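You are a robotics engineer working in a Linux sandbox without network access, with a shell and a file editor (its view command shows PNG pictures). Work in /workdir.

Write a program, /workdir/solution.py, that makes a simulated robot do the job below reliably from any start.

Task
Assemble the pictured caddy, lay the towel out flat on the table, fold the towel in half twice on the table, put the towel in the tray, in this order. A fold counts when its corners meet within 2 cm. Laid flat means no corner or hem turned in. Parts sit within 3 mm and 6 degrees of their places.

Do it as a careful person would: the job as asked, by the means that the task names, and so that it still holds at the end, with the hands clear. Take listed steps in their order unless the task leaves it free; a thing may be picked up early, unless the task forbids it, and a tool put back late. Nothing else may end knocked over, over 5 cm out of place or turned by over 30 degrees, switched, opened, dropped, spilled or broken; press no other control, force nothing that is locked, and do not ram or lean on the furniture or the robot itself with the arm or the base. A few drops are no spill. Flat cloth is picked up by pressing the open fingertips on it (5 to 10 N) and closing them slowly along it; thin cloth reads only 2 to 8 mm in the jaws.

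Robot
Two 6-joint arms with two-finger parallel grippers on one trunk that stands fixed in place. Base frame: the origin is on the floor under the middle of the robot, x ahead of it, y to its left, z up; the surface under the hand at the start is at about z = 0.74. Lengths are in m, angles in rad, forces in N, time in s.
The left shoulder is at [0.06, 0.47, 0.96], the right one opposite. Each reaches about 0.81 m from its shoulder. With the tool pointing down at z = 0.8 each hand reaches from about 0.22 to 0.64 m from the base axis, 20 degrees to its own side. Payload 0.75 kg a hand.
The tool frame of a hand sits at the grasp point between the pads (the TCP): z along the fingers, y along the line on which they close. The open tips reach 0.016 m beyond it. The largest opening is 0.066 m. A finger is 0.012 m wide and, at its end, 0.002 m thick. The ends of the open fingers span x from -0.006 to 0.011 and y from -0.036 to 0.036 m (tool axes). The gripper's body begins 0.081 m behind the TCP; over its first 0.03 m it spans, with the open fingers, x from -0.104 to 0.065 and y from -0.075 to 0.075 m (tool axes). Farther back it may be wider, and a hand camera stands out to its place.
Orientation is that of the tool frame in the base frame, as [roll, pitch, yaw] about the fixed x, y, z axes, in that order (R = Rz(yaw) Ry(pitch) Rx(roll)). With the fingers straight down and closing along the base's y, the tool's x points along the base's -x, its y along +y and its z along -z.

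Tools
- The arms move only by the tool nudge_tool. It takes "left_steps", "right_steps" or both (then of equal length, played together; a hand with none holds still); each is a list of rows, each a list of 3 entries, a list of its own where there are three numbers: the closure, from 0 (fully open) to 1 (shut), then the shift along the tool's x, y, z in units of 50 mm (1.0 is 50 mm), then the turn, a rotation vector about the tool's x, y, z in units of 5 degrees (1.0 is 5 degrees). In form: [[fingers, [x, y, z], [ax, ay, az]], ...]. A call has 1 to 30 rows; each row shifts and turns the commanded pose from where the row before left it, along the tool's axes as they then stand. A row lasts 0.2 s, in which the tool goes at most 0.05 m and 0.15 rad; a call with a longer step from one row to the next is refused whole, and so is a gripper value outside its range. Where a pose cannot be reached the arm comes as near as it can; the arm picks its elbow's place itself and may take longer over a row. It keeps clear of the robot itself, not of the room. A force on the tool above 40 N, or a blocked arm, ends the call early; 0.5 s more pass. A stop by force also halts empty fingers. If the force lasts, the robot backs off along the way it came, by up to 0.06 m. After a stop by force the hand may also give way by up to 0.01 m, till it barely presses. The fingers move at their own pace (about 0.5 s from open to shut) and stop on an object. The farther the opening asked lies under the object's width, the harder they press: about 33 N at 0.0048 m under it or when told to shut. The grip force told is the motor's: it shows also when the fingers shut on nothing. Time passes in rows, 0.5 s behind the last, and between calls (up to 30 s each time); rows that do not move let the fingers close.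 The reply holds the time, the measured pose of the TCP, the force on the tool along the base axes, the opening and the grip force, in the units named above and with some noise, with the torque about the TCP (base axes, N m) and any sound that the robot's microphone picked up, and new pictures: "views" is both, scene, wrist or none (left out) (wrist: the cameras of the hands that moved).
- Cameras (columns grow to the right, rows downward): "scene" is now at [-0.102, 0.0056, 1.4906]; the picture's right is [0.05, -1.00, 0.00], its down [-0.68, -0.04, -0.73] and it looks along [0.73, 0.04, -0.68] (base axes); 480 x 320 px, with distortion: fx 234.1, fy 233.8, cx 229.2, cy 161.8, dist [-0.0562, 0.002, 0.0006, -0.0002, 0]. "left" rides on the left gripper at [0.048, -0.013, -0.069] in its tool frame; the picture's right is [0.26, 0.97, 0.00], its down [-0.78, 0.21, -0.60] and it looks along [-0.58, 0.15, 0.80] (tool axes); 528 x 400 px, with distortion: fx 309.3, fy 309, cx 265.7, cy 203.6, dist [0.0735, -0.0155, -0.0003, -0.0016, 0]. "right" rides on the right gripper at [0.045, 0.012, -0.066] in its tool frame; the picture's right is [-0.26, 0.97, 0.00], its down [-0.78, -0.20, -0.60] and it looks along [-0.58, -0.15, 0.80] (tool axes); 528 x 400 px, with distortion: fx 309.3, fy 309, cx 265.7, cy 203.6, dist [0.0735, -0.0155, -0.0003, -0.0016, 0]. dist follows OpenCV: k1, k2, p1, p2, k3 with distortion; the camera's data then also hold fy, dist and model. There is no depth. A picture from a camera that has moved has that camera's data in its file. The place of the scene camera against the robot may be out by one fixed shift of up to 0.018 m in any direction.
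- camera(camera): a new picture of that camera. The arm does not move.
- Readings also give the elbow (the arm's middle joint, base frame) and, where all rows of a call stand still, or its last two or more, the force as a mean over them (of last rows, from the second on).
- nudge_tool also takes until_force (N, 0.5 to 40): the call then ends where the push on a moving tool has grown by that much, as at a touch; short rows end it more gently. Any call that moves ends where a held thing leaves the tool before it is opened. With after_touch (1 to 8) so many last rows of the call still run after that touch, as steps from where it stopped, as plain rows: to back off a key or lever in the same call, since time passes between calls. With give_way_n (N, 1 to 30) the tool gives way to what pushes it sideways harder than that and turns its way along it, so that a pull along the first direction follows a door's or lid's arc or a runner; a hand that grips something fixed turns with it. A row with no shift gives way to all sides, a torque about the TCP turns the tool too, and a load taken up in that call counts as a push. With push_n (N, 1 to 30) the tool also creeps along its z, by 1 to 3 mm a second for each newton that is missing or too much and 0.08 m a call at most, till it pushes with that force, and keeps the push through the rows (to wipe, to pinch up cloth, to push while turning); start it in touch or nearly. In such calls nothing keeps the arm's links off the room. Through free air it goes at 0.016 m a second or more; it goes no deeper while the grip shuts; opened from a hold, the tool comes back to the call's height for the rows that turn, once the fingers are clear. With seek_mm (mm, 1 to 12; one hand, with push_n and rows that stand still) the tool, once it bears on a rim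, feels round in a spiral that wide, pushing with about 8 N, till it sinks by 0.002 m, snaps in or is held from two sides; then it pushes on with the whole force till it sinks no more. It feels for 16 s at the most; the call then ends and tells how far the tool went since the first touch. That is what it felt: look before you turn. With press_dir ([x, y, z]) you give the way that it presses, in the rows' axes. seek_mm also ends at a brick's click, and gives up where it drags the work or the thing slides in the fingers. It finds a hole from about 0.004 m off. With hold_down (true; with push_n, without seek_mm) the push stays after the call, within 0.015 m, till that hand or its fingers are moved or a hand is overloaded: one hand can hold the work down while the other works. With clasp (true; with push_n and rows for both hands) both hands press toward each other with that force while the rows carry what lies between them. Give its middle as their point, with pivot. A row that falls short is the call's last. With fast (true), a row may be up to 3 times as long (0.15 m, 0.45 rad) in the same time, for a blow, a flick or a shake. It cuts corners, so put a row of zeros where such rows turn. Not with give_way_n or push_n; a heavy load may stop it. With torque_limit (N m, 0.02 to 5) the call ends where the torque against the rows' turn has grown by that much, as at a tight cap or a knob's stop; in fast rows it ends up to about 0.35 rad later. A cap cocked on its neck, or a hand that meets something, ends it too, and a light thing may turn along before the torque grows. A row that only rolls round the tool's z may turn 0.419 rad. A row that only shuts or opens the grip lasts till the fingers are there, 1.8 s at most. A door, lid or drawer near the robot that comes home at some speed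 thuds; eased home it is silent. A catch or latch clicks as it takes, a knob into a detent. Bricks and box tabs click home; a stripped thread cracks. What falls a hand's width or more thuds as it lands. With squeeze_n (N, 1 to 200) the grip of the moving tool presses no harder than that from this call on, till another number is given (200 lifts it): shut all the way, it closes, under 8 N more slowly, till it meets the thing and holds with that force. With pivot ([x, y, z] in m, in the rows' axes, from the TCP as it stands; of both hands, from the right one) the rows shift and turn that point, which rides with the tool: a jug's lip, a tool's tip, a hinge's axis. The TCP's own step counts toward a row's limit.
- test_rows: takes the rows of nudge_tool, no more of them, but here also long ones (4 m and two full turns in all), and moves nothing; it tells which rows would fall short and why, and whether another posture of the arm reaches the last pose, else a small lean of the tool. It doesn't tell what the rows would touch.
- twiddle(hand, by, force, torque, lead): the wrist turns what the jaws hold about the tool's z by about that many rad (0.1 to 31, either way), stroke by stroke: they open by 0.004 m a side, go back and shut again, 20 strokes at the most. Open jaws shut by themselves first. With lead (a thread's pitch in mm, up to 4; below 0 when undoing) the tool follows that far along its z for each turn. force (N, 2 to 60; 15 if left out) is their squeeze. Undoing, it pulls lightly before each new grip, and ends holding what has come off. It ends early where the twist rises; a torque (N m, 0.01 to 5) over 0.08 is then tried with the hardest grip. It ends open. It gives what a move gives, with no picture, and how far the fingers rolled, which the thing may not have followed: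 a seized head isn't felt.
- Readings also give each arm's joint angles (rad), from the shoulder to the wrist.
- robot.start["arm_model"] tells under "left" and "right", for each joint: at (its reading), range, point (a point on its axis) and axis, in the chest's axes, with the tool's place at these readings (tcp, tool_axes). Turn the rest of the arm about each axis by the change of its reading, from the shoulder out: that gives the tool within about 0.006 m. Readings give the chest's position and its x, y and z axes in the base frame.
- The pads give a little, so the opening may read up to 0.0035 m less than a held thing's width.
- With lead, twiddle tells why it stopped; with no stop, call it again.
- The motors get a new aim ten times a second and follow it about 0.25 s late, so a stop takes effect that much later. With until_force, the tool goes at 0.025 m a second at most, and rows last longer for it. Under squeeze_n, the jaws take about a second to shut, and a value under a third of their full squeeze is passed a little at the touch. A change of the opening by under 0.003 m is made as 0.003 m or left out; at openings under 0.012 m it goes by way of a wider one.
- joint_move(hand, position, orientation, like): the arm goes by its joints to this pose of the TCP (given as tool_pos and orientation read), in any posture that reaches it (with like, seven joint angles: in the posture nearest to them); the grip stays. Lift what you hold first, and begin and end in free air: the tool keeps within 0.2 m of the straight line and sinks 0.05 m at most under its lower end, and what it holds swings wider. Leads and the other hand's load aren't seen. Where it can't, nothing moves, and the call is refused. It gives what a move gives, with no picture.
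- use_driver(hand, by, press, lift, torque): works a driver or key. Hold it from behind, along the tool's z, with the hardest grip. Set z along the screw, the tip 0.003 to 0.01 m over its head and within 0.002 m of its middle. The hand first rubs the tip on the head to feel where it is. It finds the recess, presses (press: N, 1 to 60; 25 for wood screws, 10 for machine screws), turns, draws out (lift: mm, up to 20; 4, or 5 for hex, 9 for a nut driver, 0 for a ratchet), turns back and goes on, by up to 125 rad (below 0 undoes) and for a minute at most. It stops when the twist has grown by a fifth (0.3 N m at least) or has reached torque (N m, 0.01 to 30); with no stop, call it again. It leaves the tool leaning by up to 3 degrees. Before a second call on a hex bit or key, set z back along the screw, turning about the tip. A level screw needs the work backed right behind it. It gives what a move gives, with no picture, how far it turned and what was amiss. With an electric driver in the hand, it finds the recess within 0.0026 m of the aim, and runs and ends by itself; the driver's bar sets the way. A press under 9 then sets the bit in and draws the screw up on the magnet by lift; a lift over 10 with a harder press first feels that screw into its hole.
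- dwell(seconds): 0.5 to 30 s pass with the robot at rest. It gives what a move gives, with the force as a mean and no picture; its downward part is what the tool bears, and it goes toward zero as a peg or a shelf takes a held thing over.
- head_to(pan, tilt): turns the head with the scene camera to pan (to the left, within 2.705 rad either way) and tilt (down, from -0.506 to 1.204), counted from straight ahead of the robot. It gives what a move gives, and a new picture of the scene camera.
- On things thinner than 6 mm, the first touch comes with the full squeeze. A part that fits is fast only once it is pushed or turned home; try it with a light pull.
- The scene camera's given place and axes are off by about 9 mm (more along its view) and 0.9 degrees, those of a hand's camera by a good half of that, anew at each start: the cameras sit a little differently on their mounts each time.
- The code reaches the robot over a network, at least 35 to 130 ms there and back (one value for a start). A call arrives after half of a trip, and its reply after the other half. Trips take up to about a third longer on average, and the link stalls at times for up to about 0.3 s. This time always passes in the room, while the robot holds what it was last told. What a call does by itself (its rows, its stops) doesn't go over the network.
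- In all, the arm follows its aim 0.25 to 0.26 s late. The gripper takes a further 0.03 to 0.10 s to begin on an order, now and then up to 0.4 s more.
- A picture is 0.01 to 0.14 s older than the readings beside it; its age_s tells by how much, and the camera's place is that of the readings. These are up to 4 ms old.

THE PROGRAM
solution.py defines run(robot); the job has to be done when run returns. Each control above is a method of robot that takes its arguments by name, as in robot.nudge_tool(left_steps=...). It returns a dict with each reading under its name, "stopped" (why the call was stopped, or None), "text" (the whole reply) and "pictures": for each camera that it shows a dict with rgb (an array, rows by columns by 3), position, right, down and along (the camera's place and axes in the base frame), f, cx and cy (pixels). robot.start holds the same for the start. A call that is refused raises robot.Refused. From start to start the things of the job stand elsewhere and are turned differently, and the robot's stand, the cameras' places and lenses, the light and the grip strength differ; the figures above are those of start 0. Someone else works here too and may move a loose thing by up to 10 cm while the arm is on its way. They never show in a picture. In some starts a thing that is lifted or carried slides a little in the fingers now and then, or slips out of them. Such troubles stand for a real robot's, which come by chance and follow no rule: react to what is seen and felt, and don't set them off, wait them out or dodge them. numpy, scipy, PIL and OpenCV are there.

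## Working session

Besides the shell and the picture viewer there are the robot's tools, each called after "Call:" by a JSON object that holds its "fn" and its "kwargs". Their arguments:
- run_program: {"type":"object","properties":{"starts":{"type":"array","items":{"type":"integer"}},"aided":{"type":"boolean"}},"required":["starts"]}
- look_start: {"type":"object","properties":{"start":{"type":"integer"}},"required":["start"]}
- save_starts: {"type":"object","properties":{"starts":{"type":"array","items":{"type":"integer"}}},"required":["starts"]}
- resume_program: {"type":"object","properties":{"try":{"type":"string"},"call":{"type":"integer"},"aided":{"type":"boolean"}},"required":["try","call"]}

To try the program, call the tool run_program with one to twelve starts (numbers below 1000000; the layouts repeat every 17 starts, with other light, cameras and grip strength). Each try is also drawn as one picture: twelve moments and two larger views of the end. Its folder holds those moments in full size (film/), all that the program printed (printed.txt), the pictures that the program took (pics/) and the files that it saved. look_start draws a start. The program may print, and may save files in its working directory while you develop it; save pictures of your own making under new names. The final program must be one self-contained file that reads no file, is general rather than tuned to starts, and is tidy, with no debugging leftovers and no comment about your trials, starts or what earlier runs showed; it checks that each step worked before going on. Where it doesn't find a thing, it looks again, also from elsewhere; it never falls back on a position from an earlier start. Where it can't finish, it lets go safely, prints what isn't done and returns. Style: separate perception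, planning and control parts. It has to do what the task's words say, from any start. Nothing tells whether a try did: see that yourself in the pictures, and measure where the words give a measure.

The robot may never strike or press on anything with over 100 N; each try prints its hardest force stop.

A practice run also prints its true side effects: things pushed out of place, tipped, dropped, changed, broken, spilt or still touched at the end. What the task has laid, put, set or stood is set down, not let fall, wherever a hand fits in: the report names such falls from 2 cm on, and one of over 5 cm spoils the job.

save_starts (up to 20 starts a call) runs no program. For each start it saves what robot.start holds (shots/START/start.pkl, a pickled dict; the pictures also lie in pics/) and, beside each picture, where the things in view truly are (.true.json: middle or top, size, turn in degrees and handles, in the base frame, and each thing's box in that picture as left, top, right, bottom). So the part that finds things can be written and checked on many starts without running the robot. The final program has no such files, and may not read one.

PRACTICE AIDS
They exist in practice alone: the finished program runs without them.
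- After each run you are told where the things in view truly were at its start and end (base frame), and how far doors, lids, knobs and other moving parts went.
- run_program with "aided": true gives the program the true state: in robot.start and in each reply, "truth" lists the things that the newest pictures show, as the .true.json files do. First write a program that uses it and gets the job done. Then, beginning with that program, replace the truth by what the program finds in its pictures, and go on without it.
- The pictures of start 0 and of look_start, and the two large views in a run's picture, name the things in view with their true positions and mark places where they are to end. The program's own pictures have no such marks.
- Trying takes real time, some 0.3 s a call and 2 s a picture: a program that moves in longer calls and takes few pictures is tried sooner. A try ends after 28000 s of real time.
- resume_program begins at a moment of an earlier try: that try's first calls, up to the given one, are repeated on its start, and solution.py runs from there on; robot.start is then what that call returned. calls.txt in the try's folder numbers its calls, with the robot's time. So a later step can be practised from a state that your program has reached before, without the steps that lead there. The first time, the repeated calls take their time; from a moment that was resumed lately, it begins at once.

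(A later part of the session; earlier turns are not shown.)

```bash
cd /workdir; cat src/54_towel*
```

```text
# ======================================================================================
# The task: the towel
# ======================================================================================

ATTEMPTS = 5   # the most times that the towel is laid flat
ROUNDS = 30    # and the most moves that are spent on it each time
CREEP = 1.09   # how much farther than the cloth the fingers go that slide it
HANG = 0.31    # how far the towel hangs down from a long hem
BITES = (WIDE_BITE, WIDE_BITE, SMALL_BITE, PLEAT)  # for one layer, in the order in which they are tried

# The yaws of the left and the right hand on a hem, by the way that their cameras face. A hand is
# slimmer on its camera's side: it can lean farther that way, and come nearer to the other hand.
OUTWARD, RIGHTWARD, LEFTWARD = (-np.pi / 2, np.pi / 2), (np.pi / 2, np.pi / 2), (-np.pi / 2, -np.pi / 2)


def apart(span, facing):
    """How far each hand leans away from the other if their fingers are this near to each other."""
    lean = float(np.clip(10 * (0.195 - span), 0, 0.55))
    return lean * (facing == LEFTWARD), lean * (facing == RIGHTWARD)


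class TowelHands:
    """The ways in which the two hands look at the towel, take it, carry it and let it go."""

    def __init__(self, place):
        self.place, self.rig = place, place.rig
        self.arms = self.left, self.right = place.rig.left, place.rig.right
        self.lane = Lane(place.near_edge, place.left_edge, place.tray)
        self.facing = OUTWARD

    @property
    def span(self):
        return length(self.left.tips - self.right.tips)

    def outline(self):
        return Outline([self.rig.look()], self.lane.chart, self.place)

    def survey(self):
        """Takes the arms out of the way and looks at the towel and the tray."""
        self.place.rest(*self.arms)
        view = self.rig.look()
        self.place.follow_tray(view)
        self.lane = Lane(self.place.near_edge, self.place.left_edge, self.place.tray)
        return Outline([view], self.lane.chart, self.place)

    def close_up(self, view, place):
        return Outline([view], Chart(place - 0.12, place + 0.12, 0.001), self.place)

    def look_closely(self, poses):
        """Outlines that some hands see from just behind their poses."""
        motions = [arm.plan().swing(backed_off(arm.model, tool, 0.12), 0.25, opening=OPENING) for arm, tool in poses.items()]
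        return [self.close_up(view, fingertips(tool)) for view, tool in zip(self.rig.play(*motions, look=True), poses.values())]

    def edge_pinch(self, arm, outline, lines, bite, **limits):
        """The pose for a bite at the cloth's edge on one of some lines (cost, place on the cloth, heading into it)."""
        options = []
        for cost, inner, axis in lines:
            for more, way in swerves(axis, 0.6):
                fingers = outline.border(inner, way) + np.outer([bite.outer, bite.outer + bite.opening], heading(way)[:2])
                if self.place.bare(fingers, 0.018).all():
                    options.append((cost + more, fingers.mean(0), way))
        return pinch_pose(arm.model, options, TABLE + 0.0007, bite.tilt, bite.sweep, **limits)

    def tip_pinch(self, arm, tip, outline, bite=WIDE_BITE):
        """The pose for a bite at a flank of a tip, rather at the one that leads to what the other hand
        holds. A corner itself would keep the crease."""
        other, lines = self.arms[1 - self.arms.index(arm)], []
        for flank in tip.flanks:
            inward = bearing(flank) + np.pi / 2 * np.sign(wrap(tip.inward - bearing(flank)))
            cost = -other.holds * flank @ unit(other.tips[:2] - tip.place)
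            lines.append((cost, tip.place + 0.04 * flank + 0.017 * heading(inward)[:2], inward))
        return self.edge_pinch(arm, outline, lines, bite)

    def take_tip(self, arm, tip, outline):
        """Pinches up a tip of the towel."""
        for bite in BITES:
            outline, = self.look_closely({arm: self.tip_pinch(arm, tip, outline)})
            tip = outline.tip_toward(tip.inward + np.pi, tip.place, 0.05)
            pinch(self.rig, {arm: self.tip_pinch(arm, tip, outline, bite)}, bite)
            if arm.holds:
                return
        raise Failure("a tip of the towel could not be pinched up")

    def side_pinch(self, arm, outline, corners, bite):
        """The pose for a bite at this arm's end of the side between a left and a right corner."""
        index, yaw = self.arms.index(arm), bearing(corners[0] - corners[1]) - np.pi / 2
        inner = corners[index] + 0.017 * heading(yaw)[:2] + bite.insets[index] * unit(corners[1 - index] - corners[index])
        lean = apart(length(corners[0] - corners[1]) - sum(bite.insets) + 0.008, self.facing)[index]
        return self.edge_pinch(arm, outline, [(0, inner, yaw)], bite, like=yaw + self.facing[index], least_lean=lean or -0.75)

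    def slide_corner(self, arm, corner):
        """Slides the near corner that an arm cannot take toward a place where it can."""
        ahead, across = self.lane.local(corner)
        widest, inward = (self.lane.width - 0.035, -0.035) if arm is self.left else (max(across - 0.03, 0.0), 0.035)
        shift = np.clip([np.clip(ahead, 0.045, 0.07) - ahead, np.clip(across, 0.0, widest) - across], -0.07, 0.07)
        path = [self.lane.at(*([ahead + 0.035, across + inward] + share * shift), 0.003) for share in np.linspace(0, 1, 5)]
        drag(self.rig, {self.left: path}, {self.left: pointing_down(-0.6)})

    def near_side(self, outline, bite):
        """The near corners of the towel, once both can be taken, and the outline that shows them."""
        for _ in range(4):
            corners = Hem(outline, self.lane.yaw).corners
            awkward = [(arm, corner) for arm, corner in zip(self.arms, corners)
                       if self.lane.local(corner)[0] < 0.014 or not feasible(self.side_pinch, arm, outline, corners, bite)]
            if not awkward:
                return corners, outline
            self.slide_corner(*awkward[0])
            outline = self.survey()
        raise Failure("the towel's near side did not come within reach")

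    def take_side(self, outline, bites, facing=OUTWARD):
        """Pinches up the near side of the towel at both its corners, trying the bites in turn.
        Returns where the corners lay, and how much cloth each hand has taken."""
        self.facing, taken = facing, np.zeros(2)
        corners, outline = self.near_side(outline, bites[0])
        outlines, yaw = dict.fromkeys(self.arms, outline), bearing(corners[0] - corners[1]) - np.pi / 2
        for bite in bites:
            arms = [arm for arm in self.arms if not arm.holds]
            outlines.update(zip(arms, self.look_closely({arm: self.side_pinch(arm, outlines[arm], corners, bite) for arm in arms})))
            for index in map(self.arms.index, arms):
                corners[index] = outlines[self.arms[index]].corner(corners[index], yaw + np.pi, yaw + np.pi * (0.5 - index))
                taken[index] = bite.flap
            pinch(self.rig, {arm: self.side_pinch(arm, outlines[arm], corners, bite) for arm in arms}, bite)
            missed = [arm for arm in arms if arm.width < bite.thinnest or bite.sweep and left_out(arm.look(), self.place)]
            if not missed:
                return corners, taken
            smooth_out(self.rig, missed, -heading(yaw)) if any(arm.holds for arm in missed) else release(self.rig, missed)
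        raise Failure("a side of the towel could not be pinched up")

    def along(self, stations, middle, span):
        """Places for both hands at stations (ahead, height) of the lane."""
        return [[self.lane.at(ahead, middle + side * span / 2, height) for side in (1, -1)] for ahead, height in stations]

    def landing(self, pair):
        """The rotations with which the hands set a side down on a pair of places, with level fingertips."""
        yaws, rotations = bearing(pair[0] - pair[1]) - np.pi / 2 + np.array(self.facing), {}
        for arm, place, yaw, lean in zip(self.arms, pair, yaws, apart(self.span, self.facing)):
            ways = [(cost, place, way) for cost, way in swerves(yaw + np.pi / 2, 0.7)]
            rotations[arm] = pinch_pose(arm.model, ways, place[2], like=yaw, least_lean=lean or -0.75)[:3, :3]
        return rotations

    def carry_both(self, pairs, speed=0.15, held=None, last=None, **options):
        """Carries a side of the towel through pairs of places for the left and the right hand. The
        hands' rotations may be given for all of them, or for the last."""
        routes, rotations = dict(zip(self.arms, zip(*pairs))), {}
        for arm, facing, lean in zip(self.arms, self.facing, apart(self.span, self.facing)):
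            yaws = [bearing(a - b) - np.pi / 2 + facing for a, b in pairs]
            rotations[arm] = [held[arm] if held else pointing_down(yaw, lean, yaw) for yaw in yaws]
            if last:
                rotations[arm][-1] = last[arm]
        return carry(self.rig, routes, speed, rotations, **options)

    def leaning(self, pair):
        """The rotations with which the hands reach a pair of places."""
        yaw = bearing(pair[0] - pair[1]) - np.pi / 2
        return {arm: arm.model.tool(arm.plan().reach(place, pointing_down(yaw + facing)))[:3, :3]
                for arm, place, facing in zip(self.arms, pair, self.facing)}

    def farthest(self, across, height):
        """How far ahead in the lane the right hand gets."""
        rotation = pointing_down(self.lane.yaw + np.pi / 2)
        for ahead in np.arange(0.34, 0.1, -0.005):
            joints = reaching(self.right.model, self.lane.at(ahead, across, height), rotation)
            if joints is not None and stretch(joints) < 0.593:
                return ahead
        return 0.1

    def lay_down(self, arm):
        """Trails what hangs from one hand onto the lane, so that its tail lies near the robot."""
        stations = ((0.07, 0.2, 0.47), (0.36, 0.26, 0.03)) if arm is self.left else ((0.06, 0.03, 0.55), (0.08, 0.09, 0.05))
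        carry(self.rig, {arm: [point(arm.tips, TABLE + stations[0][2])] + [self.lane.at(*station) for station in stations]})
        release(self.rig, [arm], OPENING)

    def withdraw(self, arms):
        """Opens some hands where they are and takes them away."""
        for arm in arms:
            with contextlib.suppress(Failure):
                release(self.rig, [arm], OPENING)
        with contextlib.suppress(Failure):
            self.place.rest(*arms)

    def let_go(self):
        """Lowers whatever the hands hold onto the free table and takes them away."""
        aloft = [arm for arm in self.arms if arm.holds and arm.tips[2] > TABLE + 0.05]
        self.withdraw([arm for arm in self.arms if arm not in aloft and (arm.opening < OPENING or arm.tips[2] < TABLE + 0.1)])
        with contextlib.suppress(Failure):
            if len(aloft) == 2:
                self.carry_both(self.along([(0.08, 0.36), (0.2, 0.04)], min(self.span / 2 + 0.02, 0.22), min(self.span, 0.4)))
            elif aloft:
                self.lay_down(aloft[0])
        self.withdraw([arm for arm in aloft if arm.opening < OPENING])


class Spreading(TowelHands):
    """Takes the towel from a heap to lying flat, with a long hem near the robot."""

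    def fetch(self, outline):
        """Pinches the towel up wherever a hand gets at it, and lays it down in the lane."""
        places = outline.chart.xy[shrunk(outline.mask, 9)][::20]
        places = places[self.place.bare(places, 0.04) | self.place.in_tray(places, 0.04)]
        for arm in self.arms:
            for place in sorted(places, key=lambda place: length(place - arm.model.shoulder[:2, 3]))[:12]:
                ways = [(0, place, way) for way in (0, np.pi / 2)]
                if feasible(pinch_pose, arm.model, ways, level := TABLE + 0.001 + 0.004 * self.place.in_tray(place)):
                    tool = pinch_pose(arm.model, ways, level)
                    self.rig.play(arm.plan().goto(shifted(tool, 0.04 * UP)))
                    pinch(self.rig, {arm: tool}, PLEAT)
                    return self.lay_down(arm)
        raise Failure("the towel is out of reach")

    def free_corner(self, outline):
        """The tip that looks most like a corner of the towel, and the outline that shows it. If
        the towel is spread out, its near corners are the ones to trust."""
        middle, views = point(outline.contour.mean(0), TABLE), [self.rig.look()]
        with contextlib.suppress(Failure):
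            views += self.place.survey(self.left, [middle], middle + [-0.1, -0.05, 0.36], middle + [0.03, 0.08, 0.42], 2)
        outline, spread = Outline(views, self.lane.chart, self.place), outline.area > 0.55 * TOWEL_LENGTH * TOWEL_WIDTH
        tips = sorted(outline.tips(0.04, 2.6), key=lambda tip: abs(tip.angle - np.pi / 2) + 150 * tip.roughness
                      - 15 * length(tip.place - middle[:2]) + 6 * spread * tip.place[0])
        for tip in tips:
            if feasible(self.tip_pinch, self.left, tip, outline):
                return tip, outline
        raise Failure("the towel shows no tip to take it by")

    def trail(self, start, run):
        """Hangs the towel from the left hand and trails it over the table from a place. Returns its
        tail and the outline that shows it."""
        arm, way = self.left, heading(0.25)
        rotation = pointing_down(bearing(way) - np.pi / 2)
        carry(self.rig, {arm: [arm.tips + 0.12 * UP]}, 0.2, {arm: [arm.tool[:3, :3]]})
        self.rig.play(arm.plan().swing(arm.plan().reach(self.lane.at(0.1, 0.2, 0.58), rotation), 0.25).wait(2))
        carry(self.rig, {arm: [start + 0.58 * UP]}, 0.12, {arm: [rotation]})
        carry(self.rig, {arm: [start + ahead * way + height * UP for ahead, height in ((0.04, 0.54), (0.19, 0.42), (run, 0.35))]})
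        outline = self.outline()
        return outline.tip_toward(bearing(-way)), outline

    def take_tail(self):
        """Takes the tail of the towel with the right hand, unless it hangs too short for the left
        hand to hold a corner. Tells whether it did."""
        across, run = 0.05, 0.34
        for _ in range(4):
            tail, outline = self.trail(self.lane.at(0.01, across), run)
            if length(tail.place - self.left.tips[:2]) < 0.22:
                return False
            with contextlib.suppress(Failure):
                self.take_tip(self.right, tail, outline)
                return True
            if self.right.tips[2] < TABLE + 0.2:
                self.withdraw([self.right])
            miss = np.clip([0.07, 0.06] - self.lane.local(tail.place), -0.04, 0.06)
            run, across = run + miss[0], across + miss[1]
        raise Failure("the towel's tail did not come within reach")

    def take_diagonal(self, tip, outline):
        """Takes one corner with the left hand and the opposite one with the right. The lowest
        point of a hanging towel is always a corner."""
        for _ in range(3):
            self.take_tip(self.left, tip, outline)
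< truncated lines 259-285 >
...self.lane.local(tip.place)[0] < hands[0] - 0.07 and abs(self.lane.local(tip.place)[1] - hands[1]) < 0.21]
        peaks = sorted(sorted(peaks, key=lambda tip: tip.place[0])[:2], key=lambda tip: -tip.place[1])
        if not peaks:
            raise Failure("the towel did not open along its diagonal")
        return peaks[0 if len(peaks) == 1 or uppermost_peak(outline, *peaks) else 1]

    def take_long_hem(self):
        """From the diagonal to a long hem: the hand that is nearer to the upper peak lets go and takes that."""
        self.facing = OUTWARD
        self.carry_both([[self.lane.at(0.2, 0.33, 0.4), self.lane.at(0.06, -0.01, 0.26)]], 0.2)
        middle = np.clip(0.25 - self.lane.frame[1, 3], 0.15, 0.2)
        for shift in (0.0, 0.04):
            outline = self.lay_diagonal(middle - shift)
            hem = Hem(outline, self.lane.yaw)
            if hem.length > 0.42 and self.lane.local(hem.corners.mean(0))[0] < 0.13:
                return
            peak = self.upper_peak(outline)
            arm = min(self.arms, key=lambda arm: length(arm.tips[:2] - peak.place))
            if feasible(self.tip_pinch, arm, peak, outline):
                ahead, across = self.lane.local(arm.tips)
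                carry(self.rig, {arm: [self.lane.at(ahead - 0.04, np.clip(across, 0.0, 0.41), 0.03)]})
                release(self.rig, [arm])
                return self.take_tip(arm, peak, outline)
        raise Failure("the towel's upper peak did not come within reach")

    def hang(self):
        """Lifts the towel by the hem that is held and parts the hands till that is taut. Returns
        the span at which to carry it."""
        span = min(self.span, 0.38)
        above = self.along([(0.12, HANG + 0.04)], TOWEL_LENGTH / 2, span)[0]
        lifted = [point(arm.tips + 0.3 * (place - arm.tips), TABLE + 0.16) for arm, place in zip(self.arms, above)]
        self.carry_both([lifted, above], 0.2)
        widest = self.lane.at(0.12, TOWEL_LENGTH / 2 - span / 2 + TOWEL_LENGTH - 0.03, HANG + 0.04)
        with contextlib.suppress(Stopped):
            carry(self.rig, {self.left: [widest]}, 0.025, {self.left: [self.left.tool[:3, :3]]}, until_force=12)
        return max(span, self.span - 0.006)

    def turn_hem_in(self, span):
        """Lays the hanging towel down so that its free hem lies near the robot."""
        middle = TOWEL_LENGTH / 2
        far = min(0.26, self.farthest(middle - span / 2, 0.05))
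        self.carry_both(self.along([(0.04, HANG + 0.06)], middle, span), 0.2)
        self.carry_both(self.along([(0.05, HANG + 0.01), (0.13, 0.25), (far, 0.14), (far, 0.05)], middle, span))
        release(self.rig, self.arms)

    def fling_flat(self, span):
        """Swings the hanging towel out, lands its free hem far away and draws it flat toward the robot."""
        middle, height = TOWEL_LENGTH / 2, HANG + 0.03
        end = min(0.325, *(self.farthest(middle - span / 2, height + rise) for rise in (0.03, -0.17)))
        stroke = self.along([(end - 0.23, height), (end - 0.13, height)] + [(end, height + rise) for rise in (0, 0.03, -0.05, -0.17)], middle, span)
        leaning = self.leaning(stroke[2])
        self.carry_both(stroke[:1], 0.12, leaning)
        self.carry_both(stroke, held=leaning, rows=(4, 1, 1, 1, 1, 1), fast=True)
        pairs = self.along([(0.095, 0.035), (0.07, 0.005)], middle, span)
        self.carry_both(pairs, 0.17, last=self.landing(pairs[-1]))
        smooth_out(self.rig, self.arms, -heading(self.lane.yaw))

    def lay_flat(self, anew=False):
        """Works on the towel till it lies flat; returns its outline. A fling smooths all but the hem
        that is held, so a faulty near hem is first turned away from the robot."""
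        moves, mishaps = [], 0
        for _ in range(ROUNDS):
            try:
                outline = self.survey()
                if outline.area > 0.9 * TOWEL_LENGTH * TOWEL_WIDTH and Sheet(outline).flat:
                    return outline
                hem = Hem(outline, self.lane.yaw)
                spread = outline.area > (0.33 if hem.neat else 0.45) * TOWEL_LENGTH * TOWEL_WIDTH and 0.36 < hem.length < 0.51
                if mishaps % 4 == 3 or self.place.in_tray(outline.contour).mean() > 0.3:
                    self.fetch(outline)
                elif anew or not spread or mishaps > 1 or moves.count("turn") == 3 or len(moves) == 7:
                    anew, moves = False, []
                    self.take_diagonal(*self.free_corner(outline))
                    self.take_long_hem()
                    self.turn_hem_in(self.hang())
                else:
                    moves.append("fling" if hem.neat and moves[-2:] != ["fling"] * 2 else "turn")
                    self.take_side(outline, BITES)
                    self.fling_flat(self.hang()) if moves[-1] == "fling" else self.turn_hem_in(self.hang())
                mishaps = 0
            except Failure as failure:
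                report(failure)
                self.let_go()
                mishaps += 1
        raise Failure("the towel could not be laid flat")


class Folding(TowelHands):
    """Folds the flat towel twice and puts it in the tray."""

    def fold(self, outline, half, bites, facing, level):
        """Lays the near side on the far one. Lifting the near side first draws the far one to where
        the right hand reaches it."""
        corners, taken = self.take_side(outline, bites, facing)
        tips, width = np.array([arm.tips[:2] for arm in self.arms]), length(corners[0] - corners[1])
        insets = (tips - corners) @ unit(corners[0] - corners[1])
        middle, span = self.lane.local(tips.mean(0))[1], self.span - 0.002
        far = min(0.035 + half, self.farthest(middle - span / 2 + 0.01, 0.007))
        hands, lift = far - half - 0.02, 1.4 * half - taken.mean()
        self.carry_both(self.along([(hands, 0.4 * lift)], middle, span))
        for _ in range(4):
            self.carry_both(self.along([(hands, lift), (hands, half - 0.04), (far - 0.12, 0.075)], middle, span))
            views = self.carry_both(self.along([(far - 0.085, 0.04)], middle, span), 0.12, look=True)
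            guesses = np.array(self.along([(far, 0)], middle - insets.mean(), width)[0])[:, :2]
            if pairs := self.fold_end(views, guesses, insets, taken, level):
                self.carry_both(pairs, 0.1, last=self.landing(pairs[-1]))
                return smooth_out(self.rig, self.arms, unit(np.cross(pairs[-1][0] - pairs[-1][1], UP)))
            lift, middle = lift + 0.02, max(middle - 0.015, width / 2 - 0.015)
        raise Failure("the towel's far side did not come within reach")

    def fold_end(self, views, guesses, insets, taken, level):
        """The last pairs of places of a fold, from what the hands see ahead of them; None if they are not within reach."""
        outlines = []
        for view, arm in zip(views, self.arms):
            with contextlib.suppress(Failure):
                outlines.append(Outline([view], Chart(arm.tips + [0.025, -0.16, 0], arm.tips + [0.17, 0.16, 0], 0.001), self.place))
        with contextlib.suppress(Failure):
            goals = far_corners(outlines, guesses, self.lane.yaw)
            across = unit(goals[0] - goals[1])
            ahead = np.array([across[1], -across[0]])
            goals += np.outer(insets, across) - np.outer(taken, ahead)
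            pairs = [[point(goal - back * ahead, level + height) for goal in goals] for back, height in ((0.025, 0.025), (0.0, 0.005))]
            if self.landing(pairs[-1]) and self.landing(np.add(pairs[-1], point(0.6 * WIPE * ahead, 0))):
                return pairs
        return None

    def fold_sheet(self, sheet):
        self.fold(sheet.outline, TOWEL_WIDTH / 2, (SMALL_BITE, WIDE_BITE, WIDE_BITE), OUTWARD, TABLE + 0.002)

    def fold_strip(self, sheet):
        self.fold(sheet.outline, TOWEL_LENGTH / 2, [TWO_EDGES] * 3, RIGHTWARD, TABLE + 0.005)

    def turn_round(self, sheet, spots, goal, angle, rotations):
        """Turns the towel on the table by an angle, with the hands pressed on two spots of it, counted
        from its middle along and across its longer sides. The right hand goes straight to its goal."""
        start = point(sheet.corners.mean(0), TABLE) + rot_z(sheet.axis) @ point(spots[1], 0)
        shares = np.linspace(0, 1, 6 + round(12 * abs(angle)))
        rights = [start + share * (goal - start) + 0.004 * UP for share in shares]
        levers = [rot_z(sheet.axis + share * angle) @ point(np.subtract(*spots), 0) for share in shares]
        drag(self.rig, {self.left: np.add(rights, levers), self.right: rights}, dict(zip(self.arms, rotations)))

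    def turn_strip(self, sheet):
        """Turns the once folded towel lengthwise. It ends as far ahead as the left hand can take
        its far end, and as far left as the right hand can fold it."""
        border = next((across for across in np.arange(0.16, 0.0, -0.01) if self.farthest(across + 0.04, 0.007) > 0.255), 0.0)
        spots, rotation = ([0.155, 0.025], [-0.19, -0.035]), pointing_down(-0.6)
        for _ in range(3):
            angle = CREEP * (self.lane.yaw - sheet.axis)
            for ahead in np.arange(0.09, 0.04, -0.005):
                goal = self.lane.at(ahead, border + 0.047)
                joints = reaching(self.left.model, goal + rot_z(sheet.axis + angle) @ point(np.subtract(*spots), 0), rotation)
                if joints is not None and stretch(joints) < 0.59:
                    break
            self.turn_round(sheet, spots, goal, angle, (rotation, pointing_down(1.3)))
            sheet = Sheet(self.survey())
            near = np.array([self.lane.local(corner) for corner in sheet.corners[:2]])
            if sheet.outline.area < 0.42 * TOWEL_LENGTH * TOWEL_WIDTH:
                raise Failure("the folded towel has crumpled")
            if abs(sheet.axis - self.lane.yaw) < 0.11 and near[:, 0].min() > 0.016 and abs(near[1, 1] - border) < 0.03:
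                break
        return sheet

    def turn_packet(self, sheet):
        """Turns the twice folded towel so that its open long side lies near the robot."""
        goal = self.lane.at(0.075, max(0.1, 0.085 - self.lane.frame[1, 3]))
        angle = self.lane.yaw - np.pi / 2 - 0.08 - sheet.axis
        self.turn_round(sheet, ([-0.08, 0.055], [0.045, -0.055]), goal, angle, (pointing_down(1.3), pointing_down(1.3, 0.5, 1.3)))

    def slide_tray(self, goal):
        """Slides the tray sideways to a place, with the open fingers against its left wall."""
        for _ in range(2):
            tray, shift = self.place.tray, goal - self.place.tray.place
            if abs(shift[1]) < 0.02:
                return
            wall, way = apply(tray.pose(), [0, TRAY_SIZE[1] / 2, 0.012]), unit(shift)
            start, end = wall - 0.022 * way, wall + shift - 0.008 * way
            route = [start + 0.05 * UP, start, end, end - 0.012 * way, end - 0.012 * way + 0.05 * UP]
            rotation = pointing_down(tray.yaw + np.pi / 2)
            self.rig.play(self.right.plan().swing(self.right.plan().reach(route[0], rotation), 0.25, opening=OPENING))
            carry(self.rig, {self.right: route[1:]}, 0.06, {self.right: [rotation] * 4})
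            self.survey()

    def handy_place(self):
        """The nearest place for the tray at which the left hand gets over its right half."""
        self.facing, tray = LEFTWARD, self.place.tray.pose()
        pair = apply(tray, [[-0.112, -0.04, 0.19], [0.088, -0.04, 0.19]])
        shifts = np.outer(np.arange(0, 0.16, 0.01), [-0.1, 1, 0])
        return tray[:3, 3] + next((shift for shift in shifts if self.within_reach(pair + shift)), shifts[-1])

    def put_in_tray(self, sheet):
        """Lifts the folded towel by its open long side, turns it along the tray, swings its closed
        side over to the tray's right wall and lays it down from there."""
        self.take_side(sheet.outline, [FOUR_EDGES] * 3, LEFTWARD)
        tray, span, height = self.place.tray.pose(), self.span - 0.002, TOWEL_WIDTH / 2 + 0.03
        ahead, middle = self.lane.local((self.left.tips + self.right.tips) / 2)
        self.carry_both(self.along([(ahead + 0.025, 0.07), (ahead + 0.08, height)], middle, span), 0.1)

        def over(y, z):
            """Places over the tray, as near to these as both hands get."""
            pairs = ([apply(tray, [side * span / 2 - 0.012, each, z]) for side in (-1, 1)] for each in np.arange(y, y + 0.12, 0.005))
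            if (pair := next(filter(self.within_reach, pairs), None)) is None:
                raise Failure("the tray is out of reach")
            return np.array(pair)

        far = over(-0.05, height)
        start = far + 0.13 * tray[:3, 1]
        self.carry_both(wheeling([arm.tips for arm in self.arms], start))
        leaning = self.leaning((start + far) / 2)
        self.carry_both([start], held=leaning)
        self.carry_both([start, far, over(-0.05, height - 0.065), over(0.02, 0.06)], held=leaning, rows=(3, 1, 1, 2), fast=True)
        self.carry_both([over(0.045, 0.03), over(0.06, 0.012)], 0.1)
        smooth_out(self.rig, self.arms, tray[:3, 1])

    def within_reach(self, pair):
        yaw = bearing(pair[0] - pair[1]) - np.pi / 2
        postures = [reaching(arm.model, place, pointing_down(yaw + facing)) for arm, place, facing in zip(self.arms, pair, self.facing)]
        return all(joints is not None and stretch(joints) < 0.59 and joints[4] > 0.3 for joints in postures)

    def advance(self, sheet, step, size):
        """Makes a step till the towel lies with a new size, as long as it keeps its old one otherwise."""
        for _ in range(3):
            try:
                step(sheet)
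            except Failure as failure:
                report(failure)
                self.let_go()
            before, sheet = sheet, Sheet(self.survey())
            if sheet.measures(*size):
                return sheet
            if not sheet.measures(*before.sides[:2]):
                break
        raise Failure("the towel does not lie as it should")

    def fold_twice(self, outline):
        """Returns the sheet of the folded towel, which lies ready to be lifted."""
        long, short = TOWEL_LENGTH, TOWEL_WIDTH / 2
        sheet = self.turn_strip(self.advance(Sheet(outline), self.fold_sheet, (long, short)))
        return self.advance(self.advance(sheet, self.fold_strip, (short, long / 2)), self.turn_packet, (long / 2, short))

    def stow(self, sheet):
        """Puts the folded towel in the tray, which is slid nearer for that if need be, and back again."""
        home = self.place.tray.place
        try:
            self.slide_tray(self.handy_place())
            self.put_in_tray(sheet)
        except Failure as failure:
            report(failure)
            self.let_go()
        self.survey()
        self.slide_tray(home)
        if not self.place.in_tray(self.survey().contour, -0.005).all():
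            raise Failure("the towel does not lie in the tray")
```

```bash
cd /workdir; cat dev/tw.py dev/fake.py dev/wrap.py dev/exp/w9.py dev/d.py dev/build.py
```

```text
def truec(): return apply(W.toMine,W.rig.robot.truth['towel']['own_corners']) if 'towel' in W.rig.robot.truth else np.zeros((4,3))
def _pinched(r,rig,poses,bite):
    rig.look(); c=truec()
    for a,T in poses.items():
        a.look(); d=c-a.tips; k=np.linalg.norm(d,axis=1).argmin()
        note('  pinch #',rig.robot.n,a.side[0],mm(bite[:2]),'at',mm(fingertips(T)[:2]),'ax',round(np.degrees(bearing(T[:3,1]))),'lean',round(np.degrees(np.arccos(min(1,-T[2,2])))),'w',a.width,'c',k,mm(d[k]),[mm(x) for j,x in enumerate(d) if j!=k and length(x)<.06])
after(globals(),'pinch',_pinched)
after(Sheet,'__init__',lambda r,s,o:o.area>.03 and s.flaw<.035 and note('  sheet',mm(s.sides),'yaw',round(np.degrees(s.yaw)),'flaw',mm(s.flaw),'blunt',mm([t.bluntness for t in s.tips]),'ang',[round(np.degrees(t.angle)) for t in s.tips],'area',round(o.area/TOWEL_LENGTH/TOWEL_WIDTH,2)))
after(Hem,'__init__',lambda r,s,o,y:s.length>.3 and note('  hem',mm(s.length),'wav',mm(s.waviness),[round(np.degrees(t.angle)) for t in s.tips],s.neat,'area',round(o.area/TOWEL_LENGTH/TOWEL_WIDTH,2)))
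after(globals(),'uppermost_peak',lambda r,*a:note('  left peak on top #',W.rig.robot.n,r))
after(TowelHands,'survey',lambda r,s:corners(W,'survey',False))
after(Spreading,'trail',lambda r,s,*a:(corners(W,'trail',False),r and note('  tail',mm(s.lane.local(r[0].place)),'dist',mm(length(r[0].place-s.left.tips[:2])),'angle',round(np.degrees(r[0].angle)))))
after(Spreading,'lay_diagonal',lambda r,s,m:corners(W,'diagonal',False))
after(Spreading,'upper_peak',lambda r,s,o:note('  peak',mm(r.place),round(np.degrees(r.angle))))
after(Spreading,'free_corner',lambda r,s,o:note('  free',mm(r[0].place),round(np.degrees(r[0].angle)),round(r[0].roughness*1000,1)))
def report(f): note('RETRY #',W.rig.robot.n,f,'<-',' '.join(x.name for x in traceback.extract_tb(f.__traceback__) if x.name!='new'))
after(Spreading,'fling_flat',lambda r,s,x:note('MOVE fling',mm(x)))
after(Spreading,'turn_hem_in',lambda r,s,x:note('MOVE turn',mm(x)))
_so=smooth_out
def smooth_out(rig,arms,out):
    corners(W,'  before wipe'); note('   tips',[mm(a.tips-[0,0,TABLE]) for a in arms]); _so(rig,arms,out)
def spread(tag):
    c=truec(); D=np.linalg.norm(c[:,None]-c[None],axis=2); note(tag,'#',W.rig.robot.n,'t',round(W.rig.reading['t']),pairs(),W.rig.robot.truth.get('towel',{}).get('lies_open'))
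after(TowelHands,'slide_corner',lambda r,s,a,c:note('MOVE slide',a.side,mm(s.lane.local(c))))
after(Spreading,'fetch',lambda r,s,o:note('MOVE fetch'))
after(Spreading,'hang',lambda r,s:note('  hang',mm([r,s.span]),s.left.read('ft_force').round().tolist()))
after(Outline,'far_corners',lambda r,s,g,y:([a.look() for a in (W.rig.left,W.rig.right)],note('  far #',W.rig.robot.n,mm(r),'guess',mm(g),'true',mm(truec()[:,:2]))))
after(Workplace,'follow_tray',lambda r,s,v:(s.tray is not getattr(s,'old',s.tray) and note('TRAY MOVED',s.tray.place,s.old.place),setattr(s,'old',s.tray)))
after(Folding,'advance',lambda r,s,sh,step,size:spread('DONE '+step.__name__))
def pairs():
    c=truec(); return {f'{i}{j}':mm([length(c[i,:2]-c[j,:2]),length(c[i]-c[j])]) for i in range(4) for j in range(i) if length(c[i]-c[j])<.12}
# kinematic dry run: a robot that reaches every command exactly, to test planning code without the simulator
from d import *
import lib
OLD=Arm.joints,Arm.width,Arm.read
def dry(run,call=None):
    Arm.joints,Arm.width,Arm.read=OLD
    rig,V,T=load(run); w=rig.w; J={a:resting_posture(a.side) for a in (rig.left,rig.right)}
    Arm.joints=property(lambda s:J[s]); Arm.width=property(lambda s:max(.002,s.opening)); Arm.read=lambda s,n:np.array([0,0,20.])
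    def play(*ms,look=False,**o):
        for m in ms:
            Q=np.array([s[0] for s in m.steps]); jump=np.abs(np.diff(Q,axis=0)).max()
            if jump>(.6 if o.get('fast') else .3): print('   jump',m.arm.side,round(jump,2),(i:=np.abs(np.diff(Q,axis=0)).max(1).argmax()),len(Q),Q[i].round(2),Q[i+1].round(2),fingertips(m.arm.model.tool(Q[i])))
            J[m.arm],m.arm.opening,m.arm.press=m.steps[-1]
        rig.time+=max(len(m.steps) for m in ms)*.2+1
        return [None]*len(ms)
    def grip(arms,op,rows,**o):
        for a in arms: a.opening=op
    rig.play=play; rig.grip=grip; rig.time=0; rig.J=J; rig.look=lambda:None
    return rig,w
class Rect:
    "stands for an outline: a rectangle"
    def __init__(s,c): s.c=np.array(c)[:,:2]; s.poly=np.float32(s.c*1000)
    def border(s,inner,inward):
        P=inner[:2]+np.arange(.02,-.07,-.001)[:,None]*heading(inward)[:2]; k=[i for i,p in enumerate(P) if cv2.pointPolygonTest(s.poly,tuple(p*1000),False)>0]
        return P[k[-1]] if k else inner[:2]
    def corner(s,near,*a): return s.c[np.linalg.norm(s.c-near[:2],axis=1).argmin()]
    def edge(s,m,o,*a): return m[:2],heading(o+np.pi/2)[:2]
def sheet(lane,a0,a1,c0,c1):
    class S: pass
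    s=S(); s.corners=np.array([lane.at(*p)[:2] for p in ((a0,c1),(a0,c0),(a1,c0),(a1,c1))]); s.yaw=lane.yaw; s.sides=np.array([c1-c0,a1-a0]*2); s.outline=Rect(s.corners); return s
def rect(lane,a0,c0,deep,wide,yaw=0):
    s=sheet(lane,0,deep,0,wide); o=lane.at(a0,c0)[:2]; s.corners=o+(s.corners-lane.at(0,0)[:2])@rot_z(yaw)[:2,:2].T; s.yaw+=yaw; s.outline=Rect(s.corners); return s
if __name__=='__main__':
    for n in (sys.argv[1:] or (0,1,2,3,4,5,8,16)):
        rig,w=dry(sorted(glob.glob(f'/workdir/runs/0[2-4]?_start{n}'))[-1].split('/')[-1]); S=Spreading(w); F=Folding(w); L,R=rig.left,rig.right; lane=S.lane; print('==',n)
        cur=[None]; Arm.width=property(lambda s:max(.0045,s.opening))
        def closely(s,poses):
            rig.play(*[a.plan().swing(backed_off(a.model,T,.12),.25,opening=OPENING) for a,T in poses.items()]); return [cur[0]]*len(poses)
        TowelHands.look_closely=closely; lib.Outline=lambda *a:type('O',(),{'far_corners':lambda s,g,y:g+[0,.02]})(); TowelHands.outline=TowelHands.survey=lambda s:cur[0]
        lib.Hem=lambda o,y:type('H',(),{'corners':o.c[:2].copy()})
        if not hasattr(lib,'_so'):
            lib._so=lib.smooth_out
            def so(rig,arms,o): print('      wipe',[next((way for way in (WIPE, 0.018, 0.01,0) if feasible(wiping, arm, way * o)), None) for arm in arms]); lib._so(rig,arms,o)
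            lib.smooth_out=so
        def step(name,f):
            t=rig.time
            try: f(); print('  ',name,'ok',round(rig.time-t),[(lane.local(a.tips).round(3).tolist(),round(np.degrees(np.arccos(min(1,-a.tool[2,2]))))) for a in (L,R)])
            except Failure as e: print('  ',name,'FAIL',e)
        def rest():
            w.rest(L,R); L.opening=R.opening=OPENING
        s=sheet(lane,.06,.3,0,.468); cur[0]=s.outline
        step('side',lambda:S.take_side(s.outline,BITES)); step('fling',lambda:S.fling_flat(S.hang())); rest()
        S.take_side(s.outline,BITES); step('hem',lambda:S.turn_hem_in(S.hang())); rest()
        step('slide',lambda:S.slide_corner(L,lane.at(.004,.49))); rest(); step('slideR',lambda:S.slide_corner(R,lane.at(.004,0))); rest()
        for a in (R,): rig.play(a.plan().swing(a.plan().reach(point(w.tray.place,TABLE+.03)+[-.08,.07,0],pointing_down(0)),opening=0)); step('laydown',lambda:S.lay_down(a)); rest()
        s=sheet(lane,.045,.375,0,.468); cur[0]=s.outline; step('fold1',lambda:F.fold_sheet(s)); rest()
        s=sheet(lane,.035,.2,0,.468); step('turn',lambda:F.turn_strip(s))
        c=lane.local(R.tips)[1]-.047
        rest(); s=rect(lane,.05,c,.468,.165,.15); cur[0]=s.outline; step('fold2',lambda:F.fold_strip(s))
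        far=lane.local(R.tips)[0]; s=sheet(lane,far-.234,far,c,c+.165); rest(); step('packet',lambda:F.turn_packet(s)); rest()
        c=max(.1,.085-lane.frame[1,3])-.07; s=sheet(lane,.04,.21,c,c+.235); cur[0]=s.outline; home=w.tray.place; g=F.handy_place(); print('    shift',(g-home).round(3),'gap',s.corners[1,1]-g[1]-.12)
        def moved(s): rest(); w.tray=Body(TRAY,pose(rot_z(w.tray.yaw),G[0]))
        G=[g]; Folding.survey=moved; step('trayL',lambda:F.slide_tray(g)); G=[home]; step('trayR',lambda:F.slide_tray(home)); G=[g]; F.slide_tray(g); del Folding.survey
        step('tray',lambda:F.put_in_tray(s)); print('     in tray',[apply(inverse(w.tray.pose()),a.tips).round(3) for a in (L,R)]); rest()
import pickle, time, traceback, os
np.set_printoptions(precision=4,suppress=True,linewidth=200)
def note(*a):
    with open('notes.txt','a') as f: print(*a,file=f)
LIMIT=[1e9,1e9]; T0=time.time()
class Log:
    def __init__(s,robot):
        s.r=robot; s.Refused=robot.Refused; s.start=robot.start; s.n=0; s.truth={}; s.f=open('log.pkl','wb'); s.put('start',{},robot.start)
    def put(s,n,k,r):
        pickle.dump((n,k,r),s.f); s.f.flush()
        for t in r.get('truth',[]): s.truth[t['name']]=t
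    def __getattr__(s,n):
        def f(**k):
            t=time.time(); r=getattr(s.r,n)(**k); r['wall']=time.time()-t; s.n+=1; s.put(n,k,r)
            if r.get('t',0)>LIMIT[0] or time.time()-T0>LIMIT[1]: raise RuntimeError('time limit')
            if r.get('stopped'): note('  stop #',s.n,r['stopped'][:70])
            return r
        return f
def guarded(fn):
    def run(robot):
        cv2.setNumThreads(1); t=time.time()
        try: fn(Log(robot))
        except Exception as e: note(traceback.format_exc()); print('EXC',repr(e)[:100])
        note('wall',round(time.time()-t),'cpu',round(time.process_time()))
    return run
def unknowns_of(rig): return rig.left.model.unknowns+rig.right.model.unknowns+[rig.camera.mount]
def save_state(w,key):
    rig=w.rig; pickle.dump(([u.value for u in unknowns_of(rig)],[b.pose() for b in (w.tray,w.near_edge,w.left_edge)],w.toMine,rig.camera.seat,rig.camera.wood),open(key,'wb'))
def load_state(w,key):
    rig=w.rig; vals,poses,w.toMine,rig.camera.seat,rig.camera.wood=pickle.load(open(key,'rb'))
    for u,v in zip(unknowns_of(rig),vals): u.value[:]=v
    w.tray,w.near_edge,w.left_edge=[Body(s,p) for s,p in zip((TRAY,TABLE_EDGE,TABLE_EDGE),poses)]
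def setup(robot,fresh=False):
    global W
    num=os.getcwd().split('start')[-1]; key='/workdir/dev/cache/h%s.pkl'%num; k0='/workdir/dev/cache/start_%s.pkl'%num; now=robot.start
    if now['t']>0: robot.start=pickle.load(open(k0,'rb'))
    else: pickle.dump(now,open(k0,'wb'))
    rig=Rig(robot); W=w=Workplace(rig); rig.reading.update(now); w.number=int(num)
    for a in (rig.left,rig.right): a.opening=0. if a.read('gripper_force')>3 or a.width<.001 else min(a.width+.0003,OPENING)
    if os.path.exists(key) and not fresh:
        if now['t']==0: rig.aim_head(); w.rest(rig.left,rig.right)
        load_state(w,key); w.leaflet=Body(LEAFLET,pickle.load(open(key+'l','rb'))) if os.path.exists(key+'l') else spot_leaflet(rig.look())
    else:
        w.calibrate(); note('cal',[round(b.support,2) for b in (w.tray,w.near_edge,w.left_edge)])
        R=rot_z(w.near_edge.yaw-np.pi); w.toMine=np.eye(4); t=robot.truth.get('tray') or robot.truth.get('towel tray')
        if t: w.toMine=pose(R,w.tray.place-R@point(t.get('centre') or t['top'],TABLE))
        save_state(w,key); pickle.dump(w.leaflet.pose(),open(key+'l','wb'))
    return rig,w
def corners(w,tag='',look=True):
    if 'towel' not in w.rig.robot.truth: return note(tag,'#',w.rig.robot.n)
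    if look: w.rig.look()
    t=w.rig.robot.truth['towel']; c=apply(w.toMine,t['own_corners'])
    note(tag,'#',w.rig.robot.n,'t',round(w.rig.reading['t']),((c-[0,0,TABLE])*1000).round().astype(int).tolist(),'open',t.get('lies_open'),'top',t['top_z'])
    return c
def after(owner,name,fn):
    old=owner[name] if isinstance(owner,dict) else getattr(owner,name)
    def new(*a,**k):
        r=old(*a,**k); fn(r,*a,**k); return r
    if isinstance(owner,dict): owner[name]=new
    else: setattr(owner,name,new)
mm=lambda x:np.round(np.array(x)*1000).astype(int).tolist()
def over(arm,target,off):
    with contextlib.suppress(Failure): W.rig.grip([arm],OPENING,1); peek(arm,point(target,TABLE),np.array(off))
after(Folding,'slide_tray',lambda r,s,g:note('  tray at',mm(s.place.tray.place),round(s.place.tray.yaw,2),'goal',mm(g)))
def _closeups(r,s,sh,step,size):
    if step.__name__.startswith('fold'):
        for c in r.corners[2:]: over(s.left,c+.25*(r.corners.mean(0)-c)*(step.__name__=='fold_strip')+.1*(r.corners.mean(0)-c),[-.04,0,.22]); note('  closeup #',W.rig.robot.n,step.__name__)
        W.rest(s.left)
after(Folding,'advance',_closeups)
def _tray(r,s,sh):
    W.rest(*s.arms); corners(W,'tray'); spread('TRAY'); note('  local',mm(apply(inverse(W.tray.pose()),truec())))
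    over(s.right,W.tray.place,[-.06,-.03,.32]); over(s.right,W.tray.place+[0,.04,0],[0,-.1,.24]); W.rest(*s.arms)
after(Folding,'put_in_tray',_tray)
after(Spreading,'lay_flat',lambda r,s,**k:spread('FLAT'))
CADDY_STARTS=(5,7,9,11,12,13,14,17,19,20,21,27)
@guarded
def run(robot):
    global BITES
    rig,w=setup(robot); note('began',time.strftime('%H:%M:%S'))
    if w.number in CADDY_STARTS:
        LIMIT[:]=700,1000; Assembly(w).assemble(); rig.look(); note('END',*[p.name+' '+seat_truth(p) for p in PARTS]); return
    LIMIT[1]=3200
    if w.number%4 in (2,3): BITES=(WIDE_BITE,SMALL_BITE,WIDE_BITE,PLEAT)
    note('variant',BITES[0])
    put_towel_away(w); spread('END')
from lib import *
import pickle,glob,json,time,os,sys
from mont import mont
np.set_printoptions(precision=3,suppress=True,linewidth=200)
def readlog(run):
    p=glob.glob(f'/workdir/runs/{run}*/log.pkl') if not os.path.isdir(f'/workdir/runs/{run}') else [f'/workdir/runs/{run}/log.pkl']
    f=open(p[0],'rb'); L=[]
    while True:
        try: L.append(pickle.load(f))
        except Exception: break
    return L[0] if isinstance(L[0],list) else L
class Rb: pass
def load(run):
    L=readlog(run); r=Rb(); r.start=L[0][2]; num=(run if 'start' in run else glob.glob(f'/workdir/runs/{run}*')[0]).split('start')[-1]; k0=f'/workdir/dev/cache/start_{num}.pkl'
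    if r.start['t']>0: r.start=pickle.load(open(k0 if os.path.exists(k0) else f'/workdir/shots/{num}/start.pkl','rb'))
    rig=Rig(r); w=rig.w=Workplace(rig)
    if os.path.exists(f'/workdir/dev/cache/h{num}.pkl') and int(run[:3])>19:
        vals,poses,w.toMine,rig.camera.seat,rig.camera.wood=pickle.load(open(f'/workdir/dev/cache/h{num}.pkl','rb'))
    else: vals,poses,w.toMine=pickle.load(open(f'/workdir/dev/cache/{num}.pkl','rb'))
    for u,v in zip(rig.left.model.unknowns+rig.right.model.unknowns+[rig.camera.mount],vals): u.value[:]=v
    w.tray,w.near_edge,w.left_edge=[Body(s,p) for s,p in zip((TRAY,TABLE_EDGE,TABLE_EDGE),poses)]
    V={'scene':[],'left':[],'right':[]}; T={}
    for i,(n,k,rep) in enumerate(L):
        rig.reading.update(rep); T={**T,**{t['name']:t for t in rep.get('truth',[])}}
        for c,p in rep.get('pictures',{}).items():
            v=View(rig.camera,p) if c=='scene' else getattr(rig,c).view(p); v.call=i; v.truth=T; V[c].append(v)
    return rig,V,T
def bgr(v,sc=1,mask=False):
    im=np.ascontiguousarray(v.rgb[...,::-1]).copy()
    if mask: im[~v.clear]=im[~v.clear]//2+np.uint8([70,0,0])
    return cv2.resize(im,None,fx=sc,fy=sc,interpolation=cv2.INTER_CUBIC)
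def dots(im,uv,col=(0,0,255),sc=1,r=1.):
    for u in uv:
        if abs(u).max()<3000: cv2.circle(im,tuple(np.round(((u+.5)*sc-.5)*16).astype(int)),int(r*16),col,-1,cv2.LINE_AA,4)
    return im
def show(v,matches,sc=1,mask=True):
    im=bgr(v,sc,mask)
    for e in matches:
        if e.view is v and len(e.points):
            ok=(abs(e.residuals())<1.3)&(e.weights>0); uv=v.camera.project(apply(e.relative(),e.points))
            dots(im,uv[ok],(0,200,0),sc); dots(im,uv[~ok],(0,0,255),sc)
    return im
def tpose(t,off=0):
    return pose(rot_z(np.radians(t['yaw'])+off),point(t['centre'],t['foot_top_z'][0]))
def crop(v,P,half,sc):
    u=v.project(np.array(P,float)); M=np.float32([[sc,0,(half-u[0]+.5)*sc-.5],[0,sc,(half-u[1]+.5)*sc-.5]])
    return cv2.warpAffine(bgr(v),M,(int(2*half*sc),)*2,flags=cv2.INTER_CUBIC),lambda uv:uv@M[:,:2].T+M[:,2]
def bestviews(views,P,n,r=.03):
    sc=[]
    for v in views:
        uv=v.project(np.array(P)+circle(r,0)); sc.append(lookup(v.clear,uv).mean()**4/length(v.eye()-P))
    return [views[i] for i in np.argsort(sc)[::-1][:n]]
class Replay:
    class Refused(Exception): pass
    def __init__(s,run): s.L=readlog(run); s.start=s.L[0][2]; s.i=0; s.n=0; s.truth={t['name']:t for r in s.L for t in r[2].get('truth',[])}
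    def __getattr__(s,n):
        def f(**k):
            s.i+=1
            assert s.L[s.i][0]==n,(s.i,n,s.L[s.i][0])
            while n=='nudge_tool' and 'views' in k and not s.L[s.i][2].get('pictures'): s.i+=1
            return s.L[s.i][2]
        return f

def topview(views,chart,z=.742):
    return np.uint8(np.dstack([chart.merge(views,[v.smooth[...,c] for v in views],z)[0] for c in (2,1,0)]))
def flip(im): return np.ascontiguousarray(im[::-1,::-1])
def drawtips(o,views,sc=1,truth=None,tips=None):
    im=cv2.resize(topview(views,o.chart),None,fx=sc,fy=sc); c=o.chart.cells
    dots(im,c(o.contour[o.sure])[::3],(0,255,0),sc,.6); dots(im,c(o.contour[~o.sure])[::3],(255,0,0),sc,.6)
    for t in (o.tips() if tips is None else tips): dots(im,c([t.inside(d) for d in (0,.004,.008,.012)]),(0,0,0),sc,1.5)
    if truth is not None: dots(im,c(truth),(255,0,255),sc,2)
    return flip(im)
def tile(ims,cols,name='a'):
    H=max(i.shape[0] for i in ims); W=max(i.shape[1] for i in ims); ims=[np.pad(i,((0,H-i.shape[0]+2),(0,W-i.shape[1]+2),(0,0))) for i in ims]
    ims+=[0*ims[0]]*(-len(ims)%cols); cv2.imwrite(f'/workdir/view/{name}.png',np.vstack([np.hstack(ims[i:i+cols]) for i in range(0,len(ims),cols)]))
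# build.py final  -> solution.py from src/ ; build.py NAME -> library + dev/exp/NAME.py (dev wrapper)
import sys,glob
src=[open(f).read().strip('\n') for f in sorted(glob.glob('/workdir/src/*.py'))]
lib='\n\n\n'.join(src)+'\n'
open('/workdir/dev/lib.py','w').write(lib)
if len(sys.argv)>1:
    if sys.argv[1]=='final': open('/workdir/solution.py','w').write(lib)
    else:
        open('/workdir/solution.py','w').write(lib+'\n\n'+open('/workdir/dev/wrap.py').read()+'\n'+open('/workdir/dev/tw.py').read()+'\n'+open('/workdir/dev/ex.py').read()+'\n'+open('/workdir/dev/cw.py').read()+'\n'+open(f'/workdir/dev/exp/{sys.argv[1]}.py').read())
```

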